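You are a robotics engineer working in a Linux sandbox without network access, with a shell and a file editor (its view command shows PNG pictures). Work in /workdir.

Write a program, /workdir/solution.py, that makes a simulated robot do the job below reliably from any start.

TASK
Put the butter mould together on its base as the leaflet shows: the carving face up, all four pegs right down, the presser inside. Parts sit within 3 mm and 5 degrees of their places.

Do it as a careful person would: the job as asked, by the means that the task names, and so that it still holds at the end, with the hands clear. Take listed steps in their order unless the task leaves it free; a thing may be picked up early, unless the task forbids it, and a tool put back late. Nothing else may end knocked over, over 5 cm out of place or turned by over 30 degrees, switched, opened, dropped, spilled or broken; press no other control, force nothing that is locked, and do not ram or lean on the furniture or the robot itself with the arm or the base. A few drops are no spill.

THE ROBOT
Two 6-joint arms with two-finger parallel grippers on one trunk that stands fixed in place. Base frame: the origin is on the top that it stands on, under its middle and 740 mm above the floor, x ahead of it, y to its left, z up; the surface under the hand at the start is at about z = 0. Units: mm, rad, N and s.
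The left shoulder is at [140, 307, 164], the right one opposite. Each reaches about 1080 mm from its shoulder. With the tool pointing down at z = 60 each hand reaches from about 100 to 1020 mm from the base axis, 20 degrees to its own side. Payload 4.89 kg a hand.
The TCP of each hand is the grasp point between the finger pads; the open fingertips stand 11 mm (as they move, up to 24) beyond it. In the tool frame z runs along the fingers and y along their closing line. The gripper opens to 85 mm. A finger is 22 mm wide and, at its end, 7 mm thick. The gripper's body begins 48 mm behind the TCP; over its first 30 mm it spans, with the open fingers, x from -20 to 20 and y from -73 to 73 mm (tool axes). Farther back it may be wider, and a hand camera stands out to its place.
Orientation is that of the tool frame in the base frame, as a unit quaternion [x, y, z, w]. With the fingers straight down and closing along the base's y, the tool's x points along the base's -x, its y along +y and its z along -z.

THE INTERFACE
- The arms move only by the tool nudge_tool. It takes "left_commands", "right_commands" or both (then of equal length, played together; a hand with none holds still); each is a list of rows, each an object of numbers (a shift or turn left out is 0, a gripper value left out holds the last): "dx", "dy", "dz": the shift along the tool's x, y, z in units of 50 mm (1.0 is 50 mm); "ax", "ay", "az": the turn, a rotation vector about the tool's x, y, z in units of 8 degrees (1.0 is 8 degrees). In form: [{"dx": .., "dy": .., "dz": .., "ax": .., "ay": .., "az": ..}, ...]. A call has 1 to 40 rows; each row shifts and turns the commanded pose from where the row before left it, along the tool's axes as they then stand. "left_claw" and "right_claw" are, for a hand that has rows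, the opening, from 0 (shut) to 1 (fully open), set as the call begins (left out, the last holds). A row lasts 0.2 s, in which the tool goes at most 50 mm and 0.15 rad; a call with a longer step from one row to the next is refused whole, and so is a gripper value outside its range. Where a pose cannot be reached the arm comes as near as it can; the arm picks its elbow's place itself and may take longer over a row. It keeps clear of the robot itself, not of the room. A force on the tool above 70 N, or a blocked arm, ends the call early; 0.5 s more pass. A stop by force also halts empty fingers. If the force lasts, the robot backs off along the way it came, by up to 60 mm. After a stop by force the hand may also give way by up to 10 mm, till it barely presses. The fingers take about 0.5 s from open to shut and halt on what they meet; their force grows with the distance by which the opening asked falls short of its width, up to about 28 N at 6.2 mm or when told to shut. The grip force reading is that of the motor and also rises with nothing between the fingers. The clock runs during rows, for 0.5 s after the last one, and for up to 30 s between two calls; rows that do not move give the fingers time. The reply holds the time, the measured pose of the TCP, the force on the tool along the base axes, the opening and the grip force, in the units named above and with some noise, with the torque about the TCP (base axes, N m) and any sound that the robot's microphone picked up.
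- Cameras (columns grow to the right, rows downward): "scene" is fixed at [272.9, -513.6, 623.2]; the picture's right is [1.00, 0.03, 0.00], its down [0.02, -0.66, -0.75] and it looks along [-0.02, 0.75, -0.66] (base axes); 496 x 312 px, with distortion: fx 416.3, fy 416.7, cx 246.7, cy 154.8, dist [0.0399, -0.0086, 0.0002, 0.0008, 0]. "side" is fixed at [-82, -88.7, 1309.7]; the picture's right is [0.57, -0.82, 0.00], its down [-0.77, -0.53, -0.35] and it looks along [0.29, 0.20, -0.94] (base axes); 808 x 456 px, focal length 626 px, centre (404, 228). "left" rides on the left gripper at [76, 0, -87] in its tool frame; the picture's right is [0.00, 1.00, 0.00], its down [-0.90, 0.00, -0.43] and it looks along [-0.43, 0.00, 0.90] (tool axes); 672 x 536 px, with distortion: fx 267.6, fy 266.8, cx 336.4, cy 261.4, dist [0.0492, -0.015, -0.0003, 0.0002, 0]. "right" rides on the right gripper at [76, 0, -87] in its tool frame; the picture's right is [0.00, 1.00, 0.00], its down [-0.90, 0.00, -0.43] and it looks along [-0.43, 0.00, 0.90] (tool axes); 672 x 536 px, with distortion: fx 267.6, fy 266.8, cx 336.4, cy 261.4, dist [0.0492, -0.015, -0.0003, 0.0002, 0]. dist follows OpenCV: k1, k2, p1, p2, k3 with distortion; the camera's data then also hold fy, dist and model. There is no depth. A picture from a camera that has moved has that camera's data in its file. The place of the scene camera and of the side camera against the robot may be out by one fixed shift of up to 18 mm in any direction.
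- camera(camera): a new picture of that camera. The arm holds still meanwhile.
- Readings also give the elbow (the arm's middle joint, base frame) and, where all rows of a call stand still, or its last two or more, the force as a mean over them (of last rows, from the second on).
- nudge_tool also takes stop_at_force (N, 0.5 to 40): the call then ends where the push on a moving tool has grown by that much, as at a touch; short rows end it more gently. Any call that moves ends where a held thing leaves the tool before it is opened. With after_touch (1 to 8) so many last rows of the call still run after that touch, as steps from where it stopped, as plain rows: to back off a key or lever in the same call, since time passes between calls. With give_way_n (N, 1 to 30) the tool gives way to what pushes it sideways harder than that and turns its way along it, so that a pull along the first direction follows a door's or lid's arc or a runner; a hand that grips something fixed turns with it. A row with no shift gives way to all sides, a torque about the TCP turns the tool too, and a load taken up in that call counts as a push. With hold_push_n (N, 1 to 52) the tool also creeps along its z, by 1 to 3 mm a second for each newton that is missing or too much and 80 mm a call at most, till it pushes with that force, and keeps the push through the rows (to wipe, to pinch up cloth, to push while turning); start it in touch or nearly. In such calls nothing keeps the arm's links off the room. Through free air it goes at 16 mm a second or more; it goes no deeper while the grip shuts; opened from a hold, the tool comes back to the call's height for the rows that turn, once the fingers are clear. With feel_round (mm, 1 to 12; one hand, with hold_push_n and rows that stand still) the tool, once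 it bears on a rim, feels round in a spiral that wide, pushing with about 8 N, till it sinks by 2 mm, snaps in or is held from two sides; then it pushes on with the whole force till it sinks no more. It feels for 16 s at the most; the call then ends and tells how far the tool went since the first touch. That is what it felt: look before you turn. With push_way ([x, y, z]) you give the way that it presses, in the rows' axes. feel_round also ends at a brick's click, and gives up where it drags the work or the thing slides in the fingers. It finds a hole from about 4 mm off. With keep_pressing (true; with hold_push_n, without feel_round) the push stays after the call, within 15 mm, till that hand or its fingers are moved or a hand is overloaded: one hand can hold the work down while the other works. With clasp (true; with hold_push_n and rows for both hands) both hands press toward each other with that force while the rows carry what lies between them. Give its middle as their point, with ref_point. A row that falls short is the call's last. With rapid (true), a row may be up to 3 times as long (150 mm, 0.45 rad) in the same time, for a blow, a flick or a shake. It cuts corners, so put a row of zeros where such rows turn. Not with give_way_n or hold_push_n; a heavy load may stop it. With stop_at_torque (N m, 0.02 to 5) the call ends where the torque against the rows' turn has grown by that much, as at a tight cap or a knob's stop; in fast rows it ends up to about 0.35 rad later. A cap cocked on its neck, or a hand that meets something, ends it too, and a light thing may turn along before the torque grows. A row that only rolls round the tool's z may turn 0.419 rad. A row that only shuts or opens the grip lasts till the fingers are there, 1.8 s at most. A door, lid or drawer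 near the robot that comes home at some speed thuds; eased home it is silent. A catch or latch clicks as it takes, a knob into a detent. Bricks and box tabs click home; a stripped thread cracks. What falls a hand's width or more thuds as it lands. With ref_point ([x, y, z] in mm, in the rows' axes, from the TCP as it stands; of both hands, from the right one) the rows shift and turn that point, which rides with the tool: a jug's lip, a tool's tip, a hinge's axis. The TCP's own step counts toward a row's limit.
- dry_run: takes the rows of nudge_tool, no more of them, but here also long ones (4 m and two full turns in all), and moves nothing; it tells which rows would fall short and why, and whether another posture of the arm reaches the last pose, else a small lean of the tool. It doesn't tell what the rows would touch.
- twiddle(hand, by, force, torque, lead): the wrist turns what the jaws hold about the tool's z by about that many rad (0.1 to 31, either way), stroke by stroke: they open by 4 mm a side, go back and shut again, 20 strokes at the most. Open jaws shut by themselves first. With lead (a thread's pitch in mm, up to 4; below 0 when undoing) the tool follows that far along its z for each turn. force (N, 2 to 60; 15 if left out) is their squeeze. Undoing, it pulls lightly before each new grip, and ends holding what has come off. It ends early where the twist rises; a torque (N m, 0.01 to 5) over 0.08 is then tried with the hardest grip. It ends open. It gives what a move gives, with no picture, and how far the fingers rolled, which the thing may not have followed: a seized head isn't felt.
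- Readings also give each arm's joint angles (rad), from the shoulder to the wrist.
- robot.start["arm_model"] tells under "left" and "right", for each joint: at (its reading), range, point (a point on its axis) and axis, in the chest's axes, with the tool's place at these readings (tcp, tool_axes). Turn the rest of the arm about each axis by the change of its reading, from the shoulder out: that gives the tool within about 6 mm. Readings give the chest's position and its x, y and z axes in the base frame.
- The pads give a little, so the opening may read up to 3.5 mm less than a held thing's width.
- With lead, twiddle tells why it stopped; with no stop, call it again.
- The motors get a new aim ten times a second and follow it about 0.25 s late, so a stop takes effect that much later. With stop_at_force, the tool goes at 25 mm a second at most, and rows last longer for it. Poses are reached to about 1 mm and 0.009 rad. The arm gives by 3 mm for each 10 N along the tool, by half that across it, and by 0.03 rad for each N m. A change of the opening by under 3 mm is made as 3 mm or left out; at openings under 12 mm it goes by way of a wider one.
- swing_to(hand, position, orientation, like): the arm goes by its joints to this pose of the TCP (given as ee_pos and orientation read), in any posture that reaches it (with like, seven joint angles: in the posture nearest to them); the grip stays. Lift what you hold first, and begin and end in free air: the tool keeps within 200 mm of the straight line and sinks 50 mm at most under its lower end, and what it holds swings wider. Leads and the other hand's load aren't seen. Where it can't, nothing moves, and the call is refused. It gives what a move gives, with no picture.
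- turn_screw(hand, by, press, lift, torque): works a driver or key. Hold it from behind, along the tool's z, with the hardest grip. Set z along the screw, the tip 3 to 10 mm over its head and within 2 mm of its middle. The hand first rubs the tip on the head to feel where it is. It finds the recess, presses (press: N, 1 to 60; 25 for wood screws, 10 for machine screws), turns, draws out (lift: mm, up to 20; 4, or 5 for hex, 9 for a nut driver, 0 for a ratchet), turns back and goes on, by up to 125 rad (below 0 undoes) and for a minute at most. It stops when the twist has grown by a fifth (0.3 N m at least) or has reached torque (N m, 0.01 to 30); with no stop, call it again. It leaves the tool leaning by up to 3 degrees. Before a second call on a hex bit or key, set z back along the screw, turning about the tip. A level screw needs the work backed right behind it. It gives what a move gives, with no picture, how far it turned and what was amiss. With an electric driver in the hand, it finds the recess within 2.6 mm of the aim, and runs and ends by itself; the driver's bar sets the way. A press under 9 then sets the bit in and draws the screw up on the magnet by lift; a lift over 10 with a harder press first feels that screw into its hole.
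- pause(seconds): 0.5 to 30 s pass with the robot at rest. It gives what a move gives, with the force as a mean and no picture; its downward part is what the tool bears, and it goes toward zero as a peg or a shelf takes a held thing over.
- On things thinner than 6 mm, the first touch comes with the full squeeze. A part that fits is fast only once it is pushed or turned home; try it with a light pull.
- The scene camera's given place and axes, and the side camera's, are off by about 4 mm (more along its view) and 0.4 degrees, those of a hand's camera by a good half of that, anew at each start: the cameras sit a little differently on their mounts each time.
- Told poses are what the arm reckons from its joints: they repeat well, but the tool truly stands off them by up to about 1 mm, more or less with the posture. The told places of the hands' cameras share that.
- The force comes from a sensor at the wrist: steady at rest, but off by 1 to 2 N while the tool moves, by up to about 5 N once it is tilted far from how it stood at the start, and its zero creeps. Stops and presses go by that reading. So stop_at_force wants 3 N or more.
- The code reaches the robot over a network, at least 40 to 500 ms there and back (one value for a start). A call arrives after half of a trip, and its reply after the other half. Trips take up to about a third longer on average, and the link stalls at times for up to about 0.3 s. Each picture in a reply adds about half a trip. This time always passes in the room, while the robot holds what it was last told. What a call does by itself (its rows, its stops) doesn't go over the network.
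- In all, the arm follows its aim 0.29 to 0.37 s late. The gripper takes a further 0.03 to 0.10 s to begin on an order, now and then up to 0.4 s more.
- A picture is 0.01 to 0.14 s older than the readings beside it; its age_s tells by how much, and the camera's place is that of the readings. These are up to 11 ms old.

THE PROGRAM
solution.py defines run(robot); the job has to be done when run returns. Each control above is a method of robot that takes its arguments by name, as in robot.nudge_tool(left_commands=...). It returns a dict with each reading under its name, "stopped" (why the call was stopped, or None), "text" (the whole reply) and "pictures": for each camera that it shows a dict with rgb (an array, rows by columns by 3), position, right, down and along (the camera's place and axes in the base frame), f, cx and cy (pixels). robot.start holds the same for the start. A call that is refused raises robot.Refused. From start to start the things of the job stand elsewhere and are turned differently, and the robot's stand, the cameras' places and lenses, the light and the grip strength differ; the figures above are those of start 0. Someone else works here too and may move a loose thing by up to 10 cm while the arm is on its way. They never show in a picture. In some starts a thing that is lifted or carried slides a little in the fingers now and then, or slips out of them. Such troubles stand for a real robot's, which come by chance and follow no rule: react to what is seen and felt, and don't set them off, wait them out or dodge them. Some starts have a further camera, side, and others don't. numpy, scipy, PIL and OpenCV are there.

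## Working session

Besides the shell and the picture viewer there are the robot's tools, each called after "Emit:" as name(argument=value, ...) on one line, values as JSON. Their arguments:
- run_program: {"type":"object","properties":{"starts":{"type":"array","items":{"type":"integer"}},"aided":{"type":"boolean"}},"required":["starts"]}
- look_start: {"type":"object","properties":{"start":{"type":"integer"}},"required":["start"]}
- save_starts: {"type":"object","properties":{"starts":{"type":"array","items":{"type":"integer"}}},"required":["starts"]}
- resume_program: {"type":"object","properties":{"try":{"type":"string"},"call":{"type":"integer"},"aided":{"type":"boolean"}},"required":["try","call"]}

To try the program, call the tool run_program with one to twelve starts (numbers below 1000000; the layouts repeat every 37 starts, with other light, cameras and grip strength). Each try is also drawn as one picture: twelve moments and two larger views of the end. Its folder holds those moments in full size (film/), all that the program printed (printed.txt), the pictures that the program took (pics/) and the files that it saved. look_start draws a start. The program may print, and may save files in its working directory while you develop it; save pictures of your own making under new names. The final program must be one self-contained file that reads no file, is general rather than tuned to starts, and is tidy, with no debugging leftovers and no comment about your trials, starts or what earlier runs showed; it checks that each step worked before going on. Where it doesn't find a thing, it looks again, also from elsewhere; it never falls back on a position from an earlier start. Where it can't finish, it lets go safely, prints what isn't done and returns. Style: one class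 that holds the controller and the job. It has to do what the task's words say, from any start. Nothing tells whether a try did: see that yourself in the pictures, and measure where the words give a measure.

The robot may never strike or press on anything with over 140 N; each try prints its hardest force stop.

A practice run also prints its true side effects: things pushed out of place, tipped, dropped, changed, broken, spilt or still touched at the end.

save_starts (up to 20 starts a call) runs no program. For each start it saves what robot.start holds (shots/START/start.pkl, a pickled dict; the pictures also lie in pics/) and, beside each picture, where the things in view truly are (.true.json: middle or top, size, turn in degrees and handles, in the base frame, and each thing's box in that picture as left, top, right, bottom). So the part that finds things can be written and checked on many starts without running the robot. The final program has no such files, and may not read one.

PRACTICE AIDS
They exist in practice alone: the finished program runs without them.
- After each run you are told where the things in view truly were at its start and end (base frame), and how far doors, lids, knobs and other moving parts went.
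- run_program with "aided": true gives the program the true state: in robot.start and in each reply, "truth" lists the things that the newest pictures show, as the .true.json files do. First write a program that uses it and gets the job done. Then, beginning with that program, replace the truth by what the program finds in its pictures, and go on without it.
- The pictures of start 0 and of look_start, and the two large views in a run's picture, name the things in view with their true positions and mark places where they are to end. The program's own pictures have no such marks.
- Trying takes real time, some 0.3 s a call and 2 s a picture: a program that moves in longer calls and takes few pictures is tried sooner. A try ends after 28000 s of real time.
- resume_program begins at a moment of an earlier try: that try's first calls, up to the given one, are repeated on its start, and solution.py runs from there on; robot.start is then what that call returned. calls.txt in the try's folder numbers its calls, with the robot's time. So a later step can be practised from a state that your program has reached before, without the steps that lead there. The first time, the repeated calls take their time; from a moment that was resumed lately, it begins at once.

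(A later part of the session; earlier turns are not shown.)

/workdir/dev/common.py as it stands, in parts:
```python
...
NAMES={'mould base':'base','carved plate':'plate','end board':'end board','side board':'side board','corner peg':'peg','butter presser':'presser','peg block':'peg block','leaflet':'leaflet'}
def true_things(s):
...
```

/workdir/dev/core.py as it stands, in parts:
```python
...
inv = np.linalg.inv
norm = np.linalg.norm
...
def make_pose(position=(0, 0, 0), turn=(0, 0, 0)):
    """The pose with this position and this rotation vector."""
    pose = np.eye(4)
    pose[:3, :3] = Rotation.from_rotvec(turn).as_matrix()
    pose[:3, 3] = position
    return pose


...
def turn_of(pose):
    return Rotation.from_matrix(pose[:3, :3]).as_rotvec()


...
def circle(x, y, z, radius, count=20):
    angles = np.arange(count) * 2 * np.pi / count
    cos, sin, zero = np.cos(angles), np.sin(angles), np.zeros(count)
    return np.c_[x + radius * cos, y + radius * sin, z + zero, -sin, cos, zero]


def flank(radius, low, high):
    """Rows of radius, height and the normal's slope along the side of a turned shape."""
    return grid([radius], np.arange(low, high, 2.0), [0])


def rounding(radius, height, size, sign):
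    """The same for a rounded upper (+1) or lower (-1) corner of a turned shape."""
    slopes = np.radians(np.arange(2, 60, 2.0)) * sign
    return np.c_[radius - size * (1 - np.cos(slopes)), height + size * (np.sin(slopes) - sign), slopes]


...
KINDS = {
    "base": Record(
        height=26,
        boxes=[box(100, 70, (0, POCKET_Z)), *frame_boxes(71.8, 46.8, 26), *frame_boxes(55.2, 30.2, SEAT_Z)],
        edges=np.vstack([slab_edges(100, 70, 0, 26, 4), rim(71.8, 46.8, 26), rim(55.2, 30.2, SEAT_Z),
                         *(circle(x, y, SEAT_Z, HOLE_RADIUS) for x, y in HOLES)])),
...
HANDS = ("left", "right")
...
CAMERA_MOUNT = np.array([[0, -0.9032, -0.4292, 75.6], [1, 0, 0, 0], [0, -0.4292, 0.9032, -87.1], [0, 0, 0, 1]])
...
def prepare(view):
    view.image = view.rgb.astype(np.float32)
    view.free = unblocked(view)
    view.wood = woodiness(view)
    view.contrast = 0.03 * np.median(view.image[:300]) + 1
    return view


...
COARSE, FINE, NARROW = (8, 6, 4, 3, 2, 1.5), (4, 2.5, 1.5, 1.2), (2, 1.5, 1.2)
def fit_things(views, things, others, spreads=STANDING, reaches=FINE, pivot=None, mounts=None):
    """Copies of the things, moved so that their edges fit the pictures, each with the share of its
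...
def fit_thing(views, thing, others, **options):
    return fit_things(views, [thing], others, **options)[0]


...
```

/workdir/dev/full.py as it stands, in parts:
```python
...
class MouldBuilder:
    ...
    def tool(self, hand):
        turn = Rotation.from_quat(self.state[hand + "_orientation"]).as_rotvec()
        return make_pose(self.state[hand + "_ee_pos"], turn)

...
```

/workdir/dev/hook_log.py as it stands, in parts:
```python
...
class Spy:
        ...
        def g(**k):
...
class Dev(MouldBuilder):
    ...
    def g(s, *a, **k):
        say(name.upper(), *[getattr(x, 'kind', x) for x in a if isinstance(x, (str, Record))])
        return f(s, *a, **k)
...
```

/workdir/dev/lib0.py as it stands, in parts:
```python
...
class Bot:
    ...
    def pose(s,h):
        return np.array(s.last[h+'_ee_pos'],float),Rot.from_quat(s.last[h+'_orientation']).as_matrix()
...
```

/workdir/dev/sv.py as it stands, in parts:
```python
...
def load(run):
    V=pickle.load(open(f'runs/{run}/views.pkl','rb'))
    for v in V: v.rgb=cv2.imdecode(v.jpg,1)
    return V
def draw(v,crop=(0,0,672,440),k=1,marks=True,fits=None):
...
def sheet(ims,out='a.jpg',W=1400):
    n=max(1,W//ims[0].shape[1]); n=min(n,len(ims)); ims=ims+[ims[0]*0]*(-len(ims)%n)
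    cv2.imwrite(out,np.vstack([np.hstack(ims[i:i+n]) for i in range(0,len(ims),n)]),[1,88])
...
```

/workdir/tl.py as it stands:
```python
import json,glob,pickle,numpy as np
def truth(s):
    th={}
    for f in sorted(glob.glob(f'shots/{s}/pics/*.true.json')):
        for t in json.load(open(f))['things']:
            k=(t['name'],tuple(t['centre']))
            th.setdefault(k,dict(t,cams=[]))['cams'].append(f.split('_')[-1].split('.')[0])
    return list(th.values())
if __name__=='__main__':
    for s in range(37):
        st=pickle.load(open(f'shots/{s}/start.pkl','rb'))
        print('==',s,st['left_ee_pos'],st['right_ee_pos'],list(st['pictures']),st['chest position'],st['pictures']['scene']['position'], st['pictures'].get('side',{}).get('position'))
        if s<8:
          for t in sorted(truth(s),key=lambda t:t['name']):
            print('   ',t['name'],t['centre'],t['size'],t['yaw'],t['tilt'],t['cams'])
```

```bash
cd /workdir; cat > dev/t15.py <<'E'
from common import *
import sys
from sv import load
INV={v:k for k,v in NAMES.items()}
def terr(v,f):
    c=(f.pose@[0,0,KINDS[f.kind].height/2,1])[:3]
    C=[np.array(t['centre']) for t in v.truth or [] if t['name']==INV[f.kind]]
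    if not C: return None
    d=min((c-x for x in C),key=norm)
    return d*[1,1,-1]@np.diag([1,1,-1])@v.tool[:3,:3]*[1,1,-1] if norm(d)<4 else None
if __name__=='__main__':
  rows={}
  for f in sorted(glob.glob(f'runs/{sys.argv[1]}/views.pkl')):
    V=pickle.load(open(f,'rb'))
    for v in V:
        F=[x[1] for x in v.fits]
        if len(F)>=2 and F[1].kind=='base' and F[0].pose[2,3]<95:
            a,b=terr(v,F[0]),terr(v,F[1])
            if a is not None and b is not None: rows.setdefault(F[0].kind,[]).append(np.r_[a,b,a-b])
  for k,r in rows.items(): r=np.array(r); print(k,len(r),'\n  mean',r.mean(0),'\n  sd  ',r.std(0))
E
python dev/t15.py '01[356]*'
```

```text
plate 29 
  mean [-0.56 -0.   -0.57  0.07  0.11 -0.17 -0.63 -0.11 -0.4 ] 
  sd   [0.68 0.49 0.68 0.47 0.47 0.4  0.39 0.45 0.64]
end board 68 
  mean [-0.14  0.04 -0.15 -0.23  0.08 -0.21  0.09 -0.04  0.06] 
  sd   [0.51 0.64 0.59 0.54 0.51 0.45 0.4  0.32 0.3 ]
side board 47 
  mean [-0.23 -0.03 -0.51  0.05  0.08 -0.13 -0.28 -0.1  -0.38] 
  sd   [0.8  0.57 0.78 0.49 0.45 0.46 0.66 0.44 0.58]
peg 47 
  mean [ 0.9   0.02  1.25  0.08 -0.07  0.06  0.82  0.09  1.19] 
  sd   [0.83 0.35 0.96 0.56 0.28 0.57 0.89 0.42 1.12]
presser 2 
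  mean [-1.08 -0.65 -1.74 -0.3  -0.64 -0.44 -0.79 -0.   -1.3 ] 
  sd   [0.46 0.04 0.1  0.01 0.13 0.04 0.45 0.17 0.06]
```

```bash
cd /workdir; for s in 4 6 10 13; do grep -E "fit v.* (side board|peg)" runs/016_start$s/log.txt | tail -42 | awk '{k=($3=="side")?"S":"p"; a=($3=="side")?$5:$4; n=($3=="side")?$6:$5; printf "%s%s/%s ",k,substr(a,3),substr(n,2)}'; echo; done; cat > dev/t16.py <<'E'
from common import *
from sv import load,draw,sheet
from t15 import terr
import core
S=[]
for r in ('016_start4','016_start6','016_start10','016_start13','015_start3'):
    for v in load(r):
        if len(v.fits)>=2 and v.fits[0][1].kind=='peg' and v.fits[1][1].kind=='base' and v.fits[0][1].pose[2,3]>85: S.append(prepare(v))
print(len(S))
for rs,rh,rr in ((3.9,7.4,3.5),(4,7.5,3.5),(4,7.6,3.5),(4,7.5,2.5),(4.1,7.5,3.5),(4,7.5,4.5)):
    K=KINDS['peg']; K.edges=circle(0,0,.3,rs-.1,36); K.turned=np.vstack([flank(rs,2,65),flank(rh,66,81-rr),rounding(rh,65,.5,-1),rounding(rh,81,rr,1)])
    o=[]
    for v in S:
        t0,f,others,opt=v.fits[0]; g=t0
        for _ in range(3): g=fit_thing([v],g,others,**dict(opt,pivot=v.tool@make_pose((0,0,12))))
        e=terr(v,g); b=terr(v,v.fits[1][1])
        if e is not None: o.append([*(e-b),g.agreement])
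    print(rs,rh,rr,np.mean(o,0),np.std(o,0),len(o))
V=load('016_start13'); v=[v for v in V if len(v.fits)==2 and v.fits[1][1].kind=='peg'][1]
sheet([draw(v,(236,150,436,370),3.4,False),draw(v,(236,150,436,370),3.4)])
E
python dev/t16.py
```

```text
S.95/161 S.95/160 S.90/96 S.93/94 S.87/96 S.87/80 S.92/141 S.93/163 S.90/161 S.92/97 S.81/97 S.86/98 S.79/99 S.91/145 p.62/68 p.81/90 p.72/55 p.70/102 S.82/103 p.83/101 S.78/72 p.77/25 S.58/19 p.83/25 S.50/19 p.77/25 S.42/19 
S.81/93 S.85/94 S.87/96 S.88/94 S.89/159 p.66/66 p.72/92 p.48/51 p.74/102 S.96/134 p.83/101 S.95/138 p.64/9 S.84/80 p.61/36 p.89/68 p.91/92 p.70/56 p.84/106 S.89/170 p.79/109 S.91/163 p.53/25 S.77/127 p.71/60 p.88/69 p.89/95 p.79/58 p.75/109 S.89/126 p.59/109 S.86/121 p.81/27 S.80/88 p.79/28 S.79/89 p.77/26 S.83/88 p.80/25 S.82/90 p.72/24 S.48/89 
S.96/177 p.77/30 S.90/127 p.80/60 p.80/70 p.75/95 p.81/53 p.93/99 S.92/147 p.88/101 S.91/135 p.77/21 S.89/99 p.79/52 p.73/68 p.68/93 p.55/55 p.74/107 S.90/142 p.69/105 S.90/136 p.48/24 S.91/122 p.55/24 S.93/122 p.45/24 S.90/120 p.45/24 S.90/116 p.67/10 S.82/115 p.83/59 p.78/68 p.63/93 p.54/52 p.89/103 S.96/118 p.90/104 S.92/107 p.67/10 S.92/70 p.78/36 
p.74/29 S.78/68 p.69/40 p.82/68 p.77/92 p.83/64 p.91/112 S.97/140 p.90/112 S.96/130 p.83/36 S.95/99 p.74/61 p.67/68 p.48/94 p.70/68 p.82/95 p.73/55 p.89/105 S.93/117 p.86/107 S.94/105 p.64/28 S.64/34 p.62/27 S.63/33 p.70/25 S.66/36 p.71/26 S.67/34 p.66/27 S.67/34 p.70/25 S.71/40 p.73/25 S.73/43 p.68/23 S.77/47 p.71/26 S.52/47 p.68/26 S.22/49 
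26
3.9 7.4 3.5 [0.05 0.06 0.99 0.8 ] [1.07 0.39 1.33 0.09] 25
4 7.5 3.5 [-0.24  0.1   0.31  0.78] [1.19 0.4  1.28 0.1 ] 26
4 7.6 3.5 [-0.63  0.1  -0.36  0.79] [1.22 0.4  1.32 0.1 ] 26
4 7.5 2.5 [-1.07  0.11 -1.32  0.8 ] [1.09 0.4  1.27 0.1 ] 25
4.1 7.5 3.5 [-0.26  0.14  0.34  0.76] [1.16 0.41 1.31 0.12] 26
4 7.5 4.5 [-0.08  0.15  1.17  0.76] [1.07 0.39 1.54 0.11] 24
```

View /workdir/a.jpg

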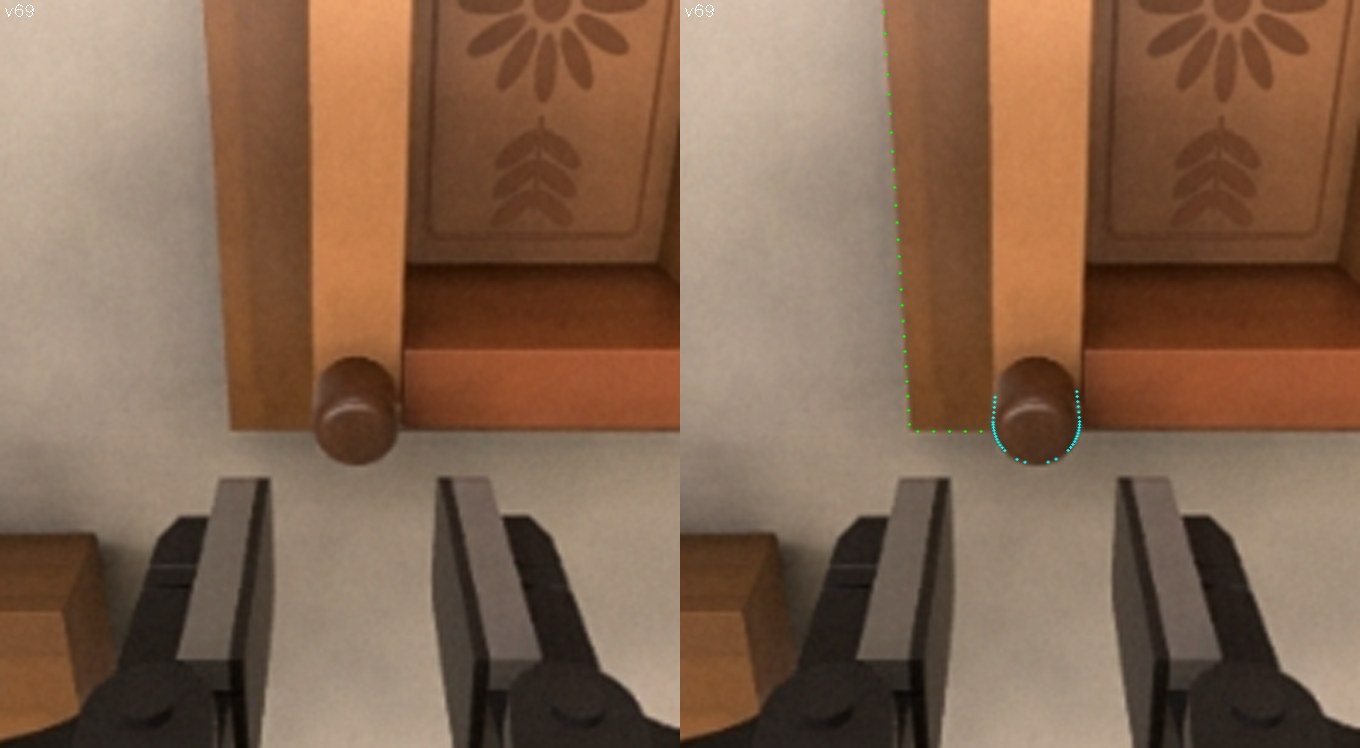

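```bash
cd /workdir; cat > dev/t10.py <<'E'
from common import *
from sv import load,draw,sheet
for r in ('016_start7','016_start4'):
    V=[prepare(v) for v in load(r)[:12]]
    TT=true_things(int(r[9:]))
    M={h:CAMERA_MOUNT.copy() for h in HANDS}
    K=fit_things(V,[t for t in TT if t.kind not in('leaflet','peg')],[],mounts=M,reaches=COARSE)
    print(r,np.array([k.agreement for k in K]))
    for v in V:
        a=fit_things([v],K,[],spreads=np.full(6,1e-4),reaches=(1.2,)); M2=dict(M); c0=v.camera.copy()
        b=fit_things([v],K,[],spreads=np.full(6,1e-4),reaches=FINE,mounts=M2)
        w=lambda F:sum(f.agreement*f.count for f in F)/sum(f.count for f in F)
        d=inv(c0)@v.camera
        print('  ',v.hand[0],'%.2f %.2f'%(w(a),w(b)),d[:3,3],np.degrees(turn_of(d)))
E
python dev/t10.py | cut -c1-80 | head -20
```

```text
016_start7 [0.83 0.84 0.78 0.81 0.82 0.79 0.77 0.74]
   l 0.77 0.87 [ 0.16  0.09 -0.36] [ 0.05 -0.14 -0.1 ]
   l 0.91 0.93 [-0.24 -0.04 -0.43] [-0.02  0.07 -0.03]
   l 0.80 0.90 [ 0.33  0.08 -0.12] [-0.01 -0.16 -0.13]
   l 0.81 0.93 [-0.35 -0.09 -0.28] [-0.11  0.11  0.01]
   l 0.90 0.92 [-0.21 -0.06 -0.38] [0.01 0.07 0.02]
   l 0.84 0.92 [ 0.01  0.18 -0.08] [ 0.09  0.   -0.08]
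   r 0.78 0.79 [-0.03 -0.02 -0.22] [-0.01  0.    0.01]
   r 0.77 0.80 [ 0.08  0.14 -0.22] [ 0.05 -0.02  0.08]
   r 0.68 0.78 [-0.2   0.22  0.13] [-0.04  0.09  0.08]
   r 0.78 0.85 [ 0.14  0.07 -0.43] [ 0.03 -0.09 -0.02]
   r 0.75 0.81 [ 0.13  0.14 -0.27] [ 0.06 -0.07  0.02]
   r 0.80 0.84 [ 0.04 -0.1  -0.2 ] [-0.03  0.01  0.07]
016_start4 [0.91 0.92 0.85 0.91 0.89 0.94 0.91 0.89]
   l 0.90 0.90 [ 0.03  0.03 -0.14] [-0.01  0.04  0.06]
   l 0.93 0.93 [0.14 0.03 0.12] [ 0.03 -0.05  0.02]
   l 0.88 0.88 [-0.11 -0.23 -0.1 ] [-0.06  0.02  0.02]
   l 0.90 0.90 [0.02 0.29 0.24] [0.07 0.01 0.01]
   l 0.91 0.91 [-0.06  0.15 -0.14] [ 0.02  0.03 -0.01]
   l 0.92 0.92 [0.04 0.04 0.19] [ 0.01 -0.03 -0.02]
```

```bash
cd /workdir && ls -la . src dev && cat build.sh && wc -l src/*.py && cat src/a_geometry.py src/b_parts.py
```

```text
.:
total 7416
drwxr-xr-x  8 agent agent    4096 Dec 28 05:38 .
drwxr-xr-x 22 root  root     4096 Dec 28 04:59 ..
-rw-r--r--  1 agent agent   86783 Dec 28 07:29 a.jpg
-rw-r--r--  1 agent agent   79082 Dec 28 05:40 a.png
-rw-r--r--  1 agent agent  264706 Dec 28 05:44 b.png
-rw-r--r--  1 agent agent 1184600 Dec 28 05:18 base.png
-rw-r--r--  1 agent agent 1064065 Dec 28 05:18 block.png
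-rwxr-xr-x  1 agent agent     279 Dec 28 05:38 build.sh
drwxr-xr-x  2 agent agent    4096 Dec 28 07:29 dev
-rw-r--r--  1 agent agent 1028447 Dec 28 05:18 end.png
-rw-r--r--  1 agent agent    1423 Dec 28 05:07 lay.py
-rw-r--r--  1 agent agent  119758 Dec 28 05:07 lay0.png
-rw-r--r--  1 agent agent  104240 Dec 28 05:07 lay1.png
-rw-r--r--  1 agent agent  906495 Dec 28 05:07 m0.jpg
-rw-r--r--  1 agent agent  802144 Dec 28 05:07 m1.jpg
-rw-r--r--  1 agent agent     608 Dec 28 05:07 mont.py
drwxr-xr-x  2 agent agent    4096 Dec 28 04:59 pics
-rw-r--r--  1 agent agent 1031284 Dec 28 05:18 presser.png
drwxr-xr-x 44 agent agent    4096 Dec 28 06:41 runs
drwxr-xr-x 39 agent agent    4096 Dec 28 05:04 shots
-rw-r--r--  1 agent agent  786063 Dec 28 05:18 side.png
-rw-r--r--  1 agent agent   57550 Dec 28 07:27 solution.py
drwxr-xr-x  2 agent agent    4096 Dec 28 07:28 src
drwxr-xr-x  3 agent agent    4096 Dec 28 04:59 start0
-rw-r--r--  1 agent agent     789 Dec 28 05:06 tl.py

dev:
total 485712
drwxr-xr-x 2 agent agent      4096 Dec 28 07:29 .
drwxr-xr-x 8 agent agent      4096 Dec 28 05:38 ..
-rw-r--r-- 1 agent agent 497127043 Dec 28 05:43 cal.pkl
-rw-r--r-- 1 agent agent       808 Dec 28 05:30 chk.py
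-rw-r--r-- 1 agent agent      1222 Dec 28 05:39 common.py
-rw-r--r-- 1 agent agent     38828 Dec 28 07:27 core.py
-rw-r--r-- 1 agent agent       802 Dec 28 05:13 fingers.py
-rw-r--r-- 1 agent agent     54802 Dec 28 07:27 full.py
-rw-r--r-- 1 agent agent      2748 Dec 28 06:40 hook_log.py
-rw-r--r-- 1 agent agent       730 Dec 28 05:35 hook_survey.py
-rw-r--r-- 1 agent agent      2383 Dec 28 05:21 kin.py
-rw-r--r-- 1 agent agent      1634 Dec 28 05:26 leaf.py
-rw-r--r-- 1 agent agent      1899 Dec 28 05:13 lib0.py
-rw-r--r-- 1 agent agent      6738 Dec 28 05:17 meas.py
-rw-r--r-- 1 agent agent      2151 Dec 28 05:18 meas2.py
-rw-r--r-- 1 agent agent       299 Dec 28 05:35 mv.py
-rw-r--r-- 1 agent agent      1312 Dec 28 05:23 probe.py
-rw-r--r-- 1 agent agent      1435 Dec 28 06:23 sv.py
-rw-r--r-- 1 agent agent       900 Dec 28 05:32 t1.py
-rw-r--r-- 1 agent agent       739 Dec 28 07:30 t10.py
-rw-r--r-- 1 agent agent       703 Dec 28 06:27 t11.py
-rw-r--r-- 1 agent agent       417 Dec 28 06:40 t12.py
-rw-r--r-- 1 agent agent       564 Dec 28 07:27 t13.py
-rw-r--r-- 1 agent agent       849 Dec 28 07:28 t14.py
-rw-r--r-- 1 agent agent       867 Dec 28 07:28 t15.py
-rw-r--r-- 1 agent agent      1070 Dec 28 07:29 t16.py
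-rw-r--r-- 1 agent agent       738 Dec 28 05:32 t2.py
-rw-r--r-- 1 agent agent       561 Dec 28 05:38 t3.py
-rw-r--r-- 1 agent agent      1144 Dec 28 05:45 t4.py
-rw-r--r-- 1 agent agent       702 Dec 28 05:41 t5.py
-rw-r--r-- 1 agent agent      1030 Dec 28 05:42 t6.py
-rw-r--r-- 1 agent agent      2193 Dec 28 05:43 t7.py
-rw-r--r-- 1 agent agent      2312 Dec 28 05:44 t8.py
-rw-r--r-- 1 agent agent      1107 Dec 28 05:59 t9.py
-rwxr-xr-x 1 agent agent       323 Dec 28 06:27 taps.sh
-rw-r--r-- 1 agent agent      2567 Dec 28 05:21 tri.py

src:
total 76
drwxr-xr-x 2 agent agent  4096 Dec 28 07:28 .
drwxr-xr-x 8 agent agent  4096 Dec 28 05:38 ..
-rw-r--r-- 1 agent agent  2340 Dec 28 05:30 a_geometry.py
-rw-r--r-- 1 agent agent  7113 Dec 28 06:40 b_parts.py
-rw-r--r-- 1 agent agent 10359 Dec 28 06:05 c_arms.py
-rw-r--r-- 1 agent agent 10714 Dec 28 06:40 d_vision.py
-rw-r--r-- 1 agent agent  5264 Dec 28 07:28 e_search.py
-rw-r--r-- 1 agent agent  3037 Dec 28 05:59 e_zgrasps.py
-rw-r--r-- 1 agent agent  6930 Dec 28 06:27 f_motion.py
-rw-r--r-- 1 agent agent  3718 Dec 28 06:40 g_seeing.py
-rw-r--r-- 1 agent agent  5326 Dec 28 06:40 h_job.py
#!/bin/bash
# usage: build.sh [hook]
cd /workdir
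cat src/[a-e]_*.py > dev/core.py
cat src/[a-z]_*.py > dev/full.py
if [ -n "$1" ]; then cat dev/full.py dev/hook_$1.py > solution.py; else cp dev/full.py solution.py; fi
python -c "import ast;ast.parse(open('solution.py').read())"
   79 src/a_geometry.py
  150 src/b_parts.py
  211 src/c_arms.py
  200 src/d_vision.py
  107 src/e_search.py
   69 src/e_zgrasps.py
  143 src/f_motion.py
   77 src/g_seeing.py
  108 src/h_job.py
 1144 total
"""Puts the butter mould together on its base: plate, end boards, side boards, pegs, presser.

Lengths are in mm and angles in rad. Poses are 4 x 4 matrices in the robot's base frame unless
said otherwise. A part's own frame has x along its length, z up and its origin under its middle.
"""
import itertools
from types import SimpleNamespace as Record

import cv2
import numpy as np
from scipy.ndimage import gaussian_filter1d
from scipy.sparse.csgraph import dijkstra
from scipy.spatial.transform import Rotation

inv = np.linalg.inv
norm = np.linalg.norm
UP = np.array([0.0, 0.0, 1.0])
SIGNS = (1, -1)


# ---------------------------------------------------------------------------------------------
# Poses

def make_pose(position=(0, 0, 0), turn=(0, 0, 0)):
    """The pose with this position and this rotation vector."""
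    pose = np.eye(4)
    pose[:3, :3] = Rotation.from_rotvec(turn).as_matrix()
    pose[:3, 3] = position
    return pose


def flat_pose(x, y, z=0.0, yaw=0.0):
    return make_pose((x, y, z), (0, 0, yaw))


def tool_down(x, y, z, yaw=0.0, pitch=0.0):
    """A tool pose with the fingers down; the hand's camera looks a little toward yaw."""
    return flat_pose(x, y, z, yaw) @ make_pose(turn=(0, np.pi + pitch, 0))


def raised(pose, height):
    return flat_pose(0, 0, height) @ pose


def carry(pose, points):
    """Points given in the frame of the pose, in the frame around it."""
    return points @ pose[:3, :3].T + pose[:3, 3]


def turn_of(pose):
    return Rotation.from_matrix(pose[:3, :3]).as_rotvec()


def yaw_of(pose):
    return np.arctan2(pose[1, 0], pose[0, 0])


def gap_between(a, b):
    """The distance and the angle between two poses."""
    return norm(a[:3, 3] - b[:3, 3]), norm(turn_of(inv(a) @ b))


def blend(a, b, share):
    """The pose that lies this share of the way from a to b."""
    pose = a @ make_pose(turn=share * turn_of(inv(a) @ b))
    pose[:3, 3] = a[:3, 3] + share * (b[:3, 3] - a[:3, 3])
    return pose


def straight(a, b, step):
    """Poses on the straight way from a to b, at most a step apart, without a itself."""
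    length, angle = gap_between(a, b)
    count = max(1, int(np.ceil(max(length, 350 * angle) / step)))
    return [blend(a, b, (i + 1) / count) for i in range(count)]


def grid(*axes):
    return np.array(list(itertools.product(*axes)), float)


# ---------------------------------------------------------------------------------------------
# The things on the table: solid boxes for clearance and hiding, edges for measuring

def box(x, y, z):
    """A box given by three ranges; a single number stands for plus and minus that."""
    low, high = np.array([(-r, r) if np.isscalar(r) else r for r in (x, y, z)], float).T
    return make_pose((low + high) / 2), (high - low) / 2


def line(a, b, spacing=3.0):
    """Rows of point and direction along a straight edge."""
    a, b = np.array(a, float), np.array(b, float)
    length = norm(b - a)
    count = max(2, int(length / spacing))
    shares = np.linspace(2, length - 2, count) / length
    return np.c_[a + shares[:, None] * (b - a), np.tile((b - a) / length, (count, 1))]


def rim(half_x, half_y, z, spacing=3.0):
    corners = [(half_x, half_y, z), (-half_x, half_y, z), (-half_x, -half_y, z), (half_x, -half_y, z)]
    return np.vstack([line(corners[i - 1], corners[i], spacing) for i in range(4)])


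def circle(x, y, z, radius, count=20):
    angles = np.arange(count) * 2 * np.pi / count
    cos, sin, zero = np.cos(angles), np.sin(angles), np.zeros(count)
    return np.c_[x + radius * cos, y + radius * sin, z + zero, -sin, cos, zero]


def flank(radius, low, high):
    """Rows of radius, height and the normal's slope along the side of a turned shape."""
    return grid([radius], np.arange(low, high, 2.0), [0])


def rounding(radius, height, size, sign):
    """The same for a rounded upper (+1) or lower (-1) corner of a turned shape."""
    slopes = np.radians(np.arange(2, 60, 2.0)) * sign
    return np.c_[radius - size * (1 - np.cos(slopes)), height + size * (np.sin(slopes) - sign), slopes]


def post(radius, low, high):
    """Two crossed boxes that nearly fill a cylinder."""
    pose, half = box(0.7 * radius, 0.7 * radius, (low, high))
    return [(pose, half), (pose @ flat_pose(0, 0, 0, np.pi / 4), half)]


def petal_edges():
    sides = np.vstack([line((8.5, y, 14), (16.5, y, 14)) for y in (2.25, -2.25)])
    turns = [flat_pose(0, 0, 0, angle) for angle in np.arange(12) * np.pi / 6]
    return np.vstack([np.c_[carry(turn, sides[:, :3]), carry(turn, sides[:, 3:])] for turn in turns])


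def slab_edges(half_x, half_y, low, high, spacing=3.0):
    posts = [line((x, y, low), (x, y, high)) for x, y in grid((half_x, -half_x), (half_y, -half_y))]
    return np.vstack([rim(half_x, half_y, low, spacing), rim(half_x, half_y, high, spacing), *posts])


def board_edges(half_profile):
    profile = half_profile + [(-x, z) for x, z in reversed(half_profile)]
    edges = []
    for (x0, z0), (x1, z1) in zip(profile, profile[1:] + profile[:1]):
        edges += [line((x0, y, z0), (x1, y, z1)) for y in (8, -8)] + [line((x0, -8, z0), (x0, 8, z0), 2)]
    return np.vstack(edges)


def frame_boxes(inner_x, inner_y, height):
    """The base's material round a recess."""
    return ([box(x, 70, (0, height)) for x in ((inner_x, 100), (-100, -inner_x))]
            + [box(100, y, (0, height)) for y in ((inner_y, 70), (-70, -inner_y))])


POCKET_Z, SEAT_Z, BOARD_HEIGHT, PEG_SHAFT = 18.0, 22.0, 55.0, 65.0
HOLE_RADIUS = 4.6
HOLES = grid((63, -63), (38, -38))
BLOCK_HOLES = (-75, -25, 25, 75)
LEAFLET_LEAN = make_pose(turn=(-np.radians(28), 0, 0))

KINDS = {
    "base": Record(
        height=26,
        boxes=[box(100, 70, (0, POCKET_Z)), *frame_boxes(71.8, 46.8, 26), *frame_boxes(55.2, 30.2, SEAT_Z)],
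        edges=np.vstack([slab_edges(100, 70, 0, 26, 4), rim(71.8, 46.8, 26), rim(55.2, 30.2, SEAT_Z),
                         *(circle(x, y, SEAT_Z, HOLE_RADIUS) for x, y in HOLES)])),
    "plate": Record(
        height=14, width=59, tips_at=5.5, slides=(0, 15, -15, 30, -30),
        boxes=[box(54.3, 29.3, (0.4, 13.6))],
        edges=np.vstack([slab_edges(54.3, 29.3, 0.4, 13.6), petal_edges()])),
    "end board": Record(
        height=BOARD_HEIGHT, width=16, tips_at=32, slides=(0, 15, -15),
        boxes=[box(46, 8, (0, 27.3)), box(29.5, 8, (0, BOARD_HEIGHT))],
        edges=np.vstack([board_edges([(46, 0), (46, 27.3), (29.5, 27.3), (29.5, BOARD_HEIGHT)]),
                         *(circle(x, 0, 27.3, HOLE_RADIUS) for x in (38, -38))])),
    "side board": Record(
        height=BOARD_HEIGHT, width=16, tips_at=32, slides=(0, 20, -20, 40, -40),
        boxes=[box(54.5, 8, (0, BOARD_HEIGHT)), box(71, 8, (27.7, BOARD_HEIGHT))],
        edges=np.vstack([board_edges([(54.5, 0), (54.5, 27.7), (71, 27.7), (71, BOARD_HEIGHT)]),
                         *(circle(x, 0, BOARD_HEIGHT, HOLE_RADIUS) for x in (63, -63))])),
    "peg": Record(
        height=81, width=15, tips_at=PEG_SHAFT + 3, slides=None,
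        boxes=post(3.9, 0, PEG_SHAFT) + post(7.5, PEG_SHAFT, 80),
        edges=circle(0, 0, 0.3, 3.8, 36),
        turned=np.vstack([flank(3.9, 2, PEG_SHAFT), flank(7.4, PEG_SHAFT + 1, 77),
                          rounding(7.4, PEG_SHAFT, 0.5, -1), rounding(7.4, 81, 3.5, 1)])),
    "presser": Record(
        height=84, width=32, tips_at=60, slides=None,
        boxes=[box(53.8, 28.8, (0.4, 11.6))] + post(9, 12, 60) + post(16, 60, 82),
        edges=slab_edges(53.8, 28.8, 0.4, 11.6),
        turned=np.vstack([flank(9, 24, 56), flank(16, 64, 78), rounding(16, 84, 6, 1)])),
    "peg block": Record(
        height=36,
        boxes=[box(100, 25, (0, 36))],
        edges=slab_edges(100, 25, 0, 36, 4)),
    "leaflet": Record(
        height=265,
        boxes=[(LEAFLET_LEAN @ make_pose((0, 25, 149)), np.array([210, 25, 149.0])),
               box(210, (50, 195), (0, 100)), box(210, (135, 195), (0, 265))]),
    "open fingers": Record(
        boxes=[],
        edges=np.vstack([edge for y in (42.5, -42.5) for edge in (
            line((-10.5, y, 4), (-10.5, y, -10), 2), line((9, y, 10.4), (-9, y, 10.4), 2),
            line((11, y, 7.35), (11, 1.19 * y, 7.35), 1))])),
}
ROOM = [box((690, 900), 2000, 2000), box(2000, (850, 1000), 2000), box((-114, 76), 31, (88, 113))]


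def solid_of(things):
    """The boxes of these things in the base frame."""
    return [(thing.pose @ pose, half) for thing in things for pose, half in KINDS[thing.kind].boxes]


def box_distance(points, boxes):
    """How far each point is outside the nearest box (negative inside)."""
    to_box = inv(np.array([pose for pose, _ in boxes]))
    halves = np.array([half for _, half in boxes])
    x, y, z = (np.abs(points @ to_box[:, i, :3].T + to_box[:, i, 3]) - halves[:, i] for i in range(3))
    outside = np.sqrt(np.maximum(x, 0) ** 2 + np.maximum(y, 0) ** 2 + np.maximum(z, 0) ** 2)
    return (outside + np.minimum(np.maximum(np.maximum(x, y), z), 0)).min(-1)


def seats(kind):
    """Where the leaflet puts parts of this kind, in the frame of the mould's base."""
    return {
        "plate": [flat_pose(0, 0, POCKET_Z)],
        "end board": [flat_pose(63.2 * sign, 0, SEAT_Z, np.pi / 2) for sign in SIGNS],
        "side board": [flat_pose(0, 38.1 * sign, SEAT_Z) for sign in SIGNS],
        "peg": [flat_pose(x, y, SEAT_Z + BOARD_HEIGHT - PEG_SHAFT) for x, y in HOLES],
        "presser": [flat_pose(0, 0, POCKET_Z + KINDS["plate"].height)],
    }[kind]
```

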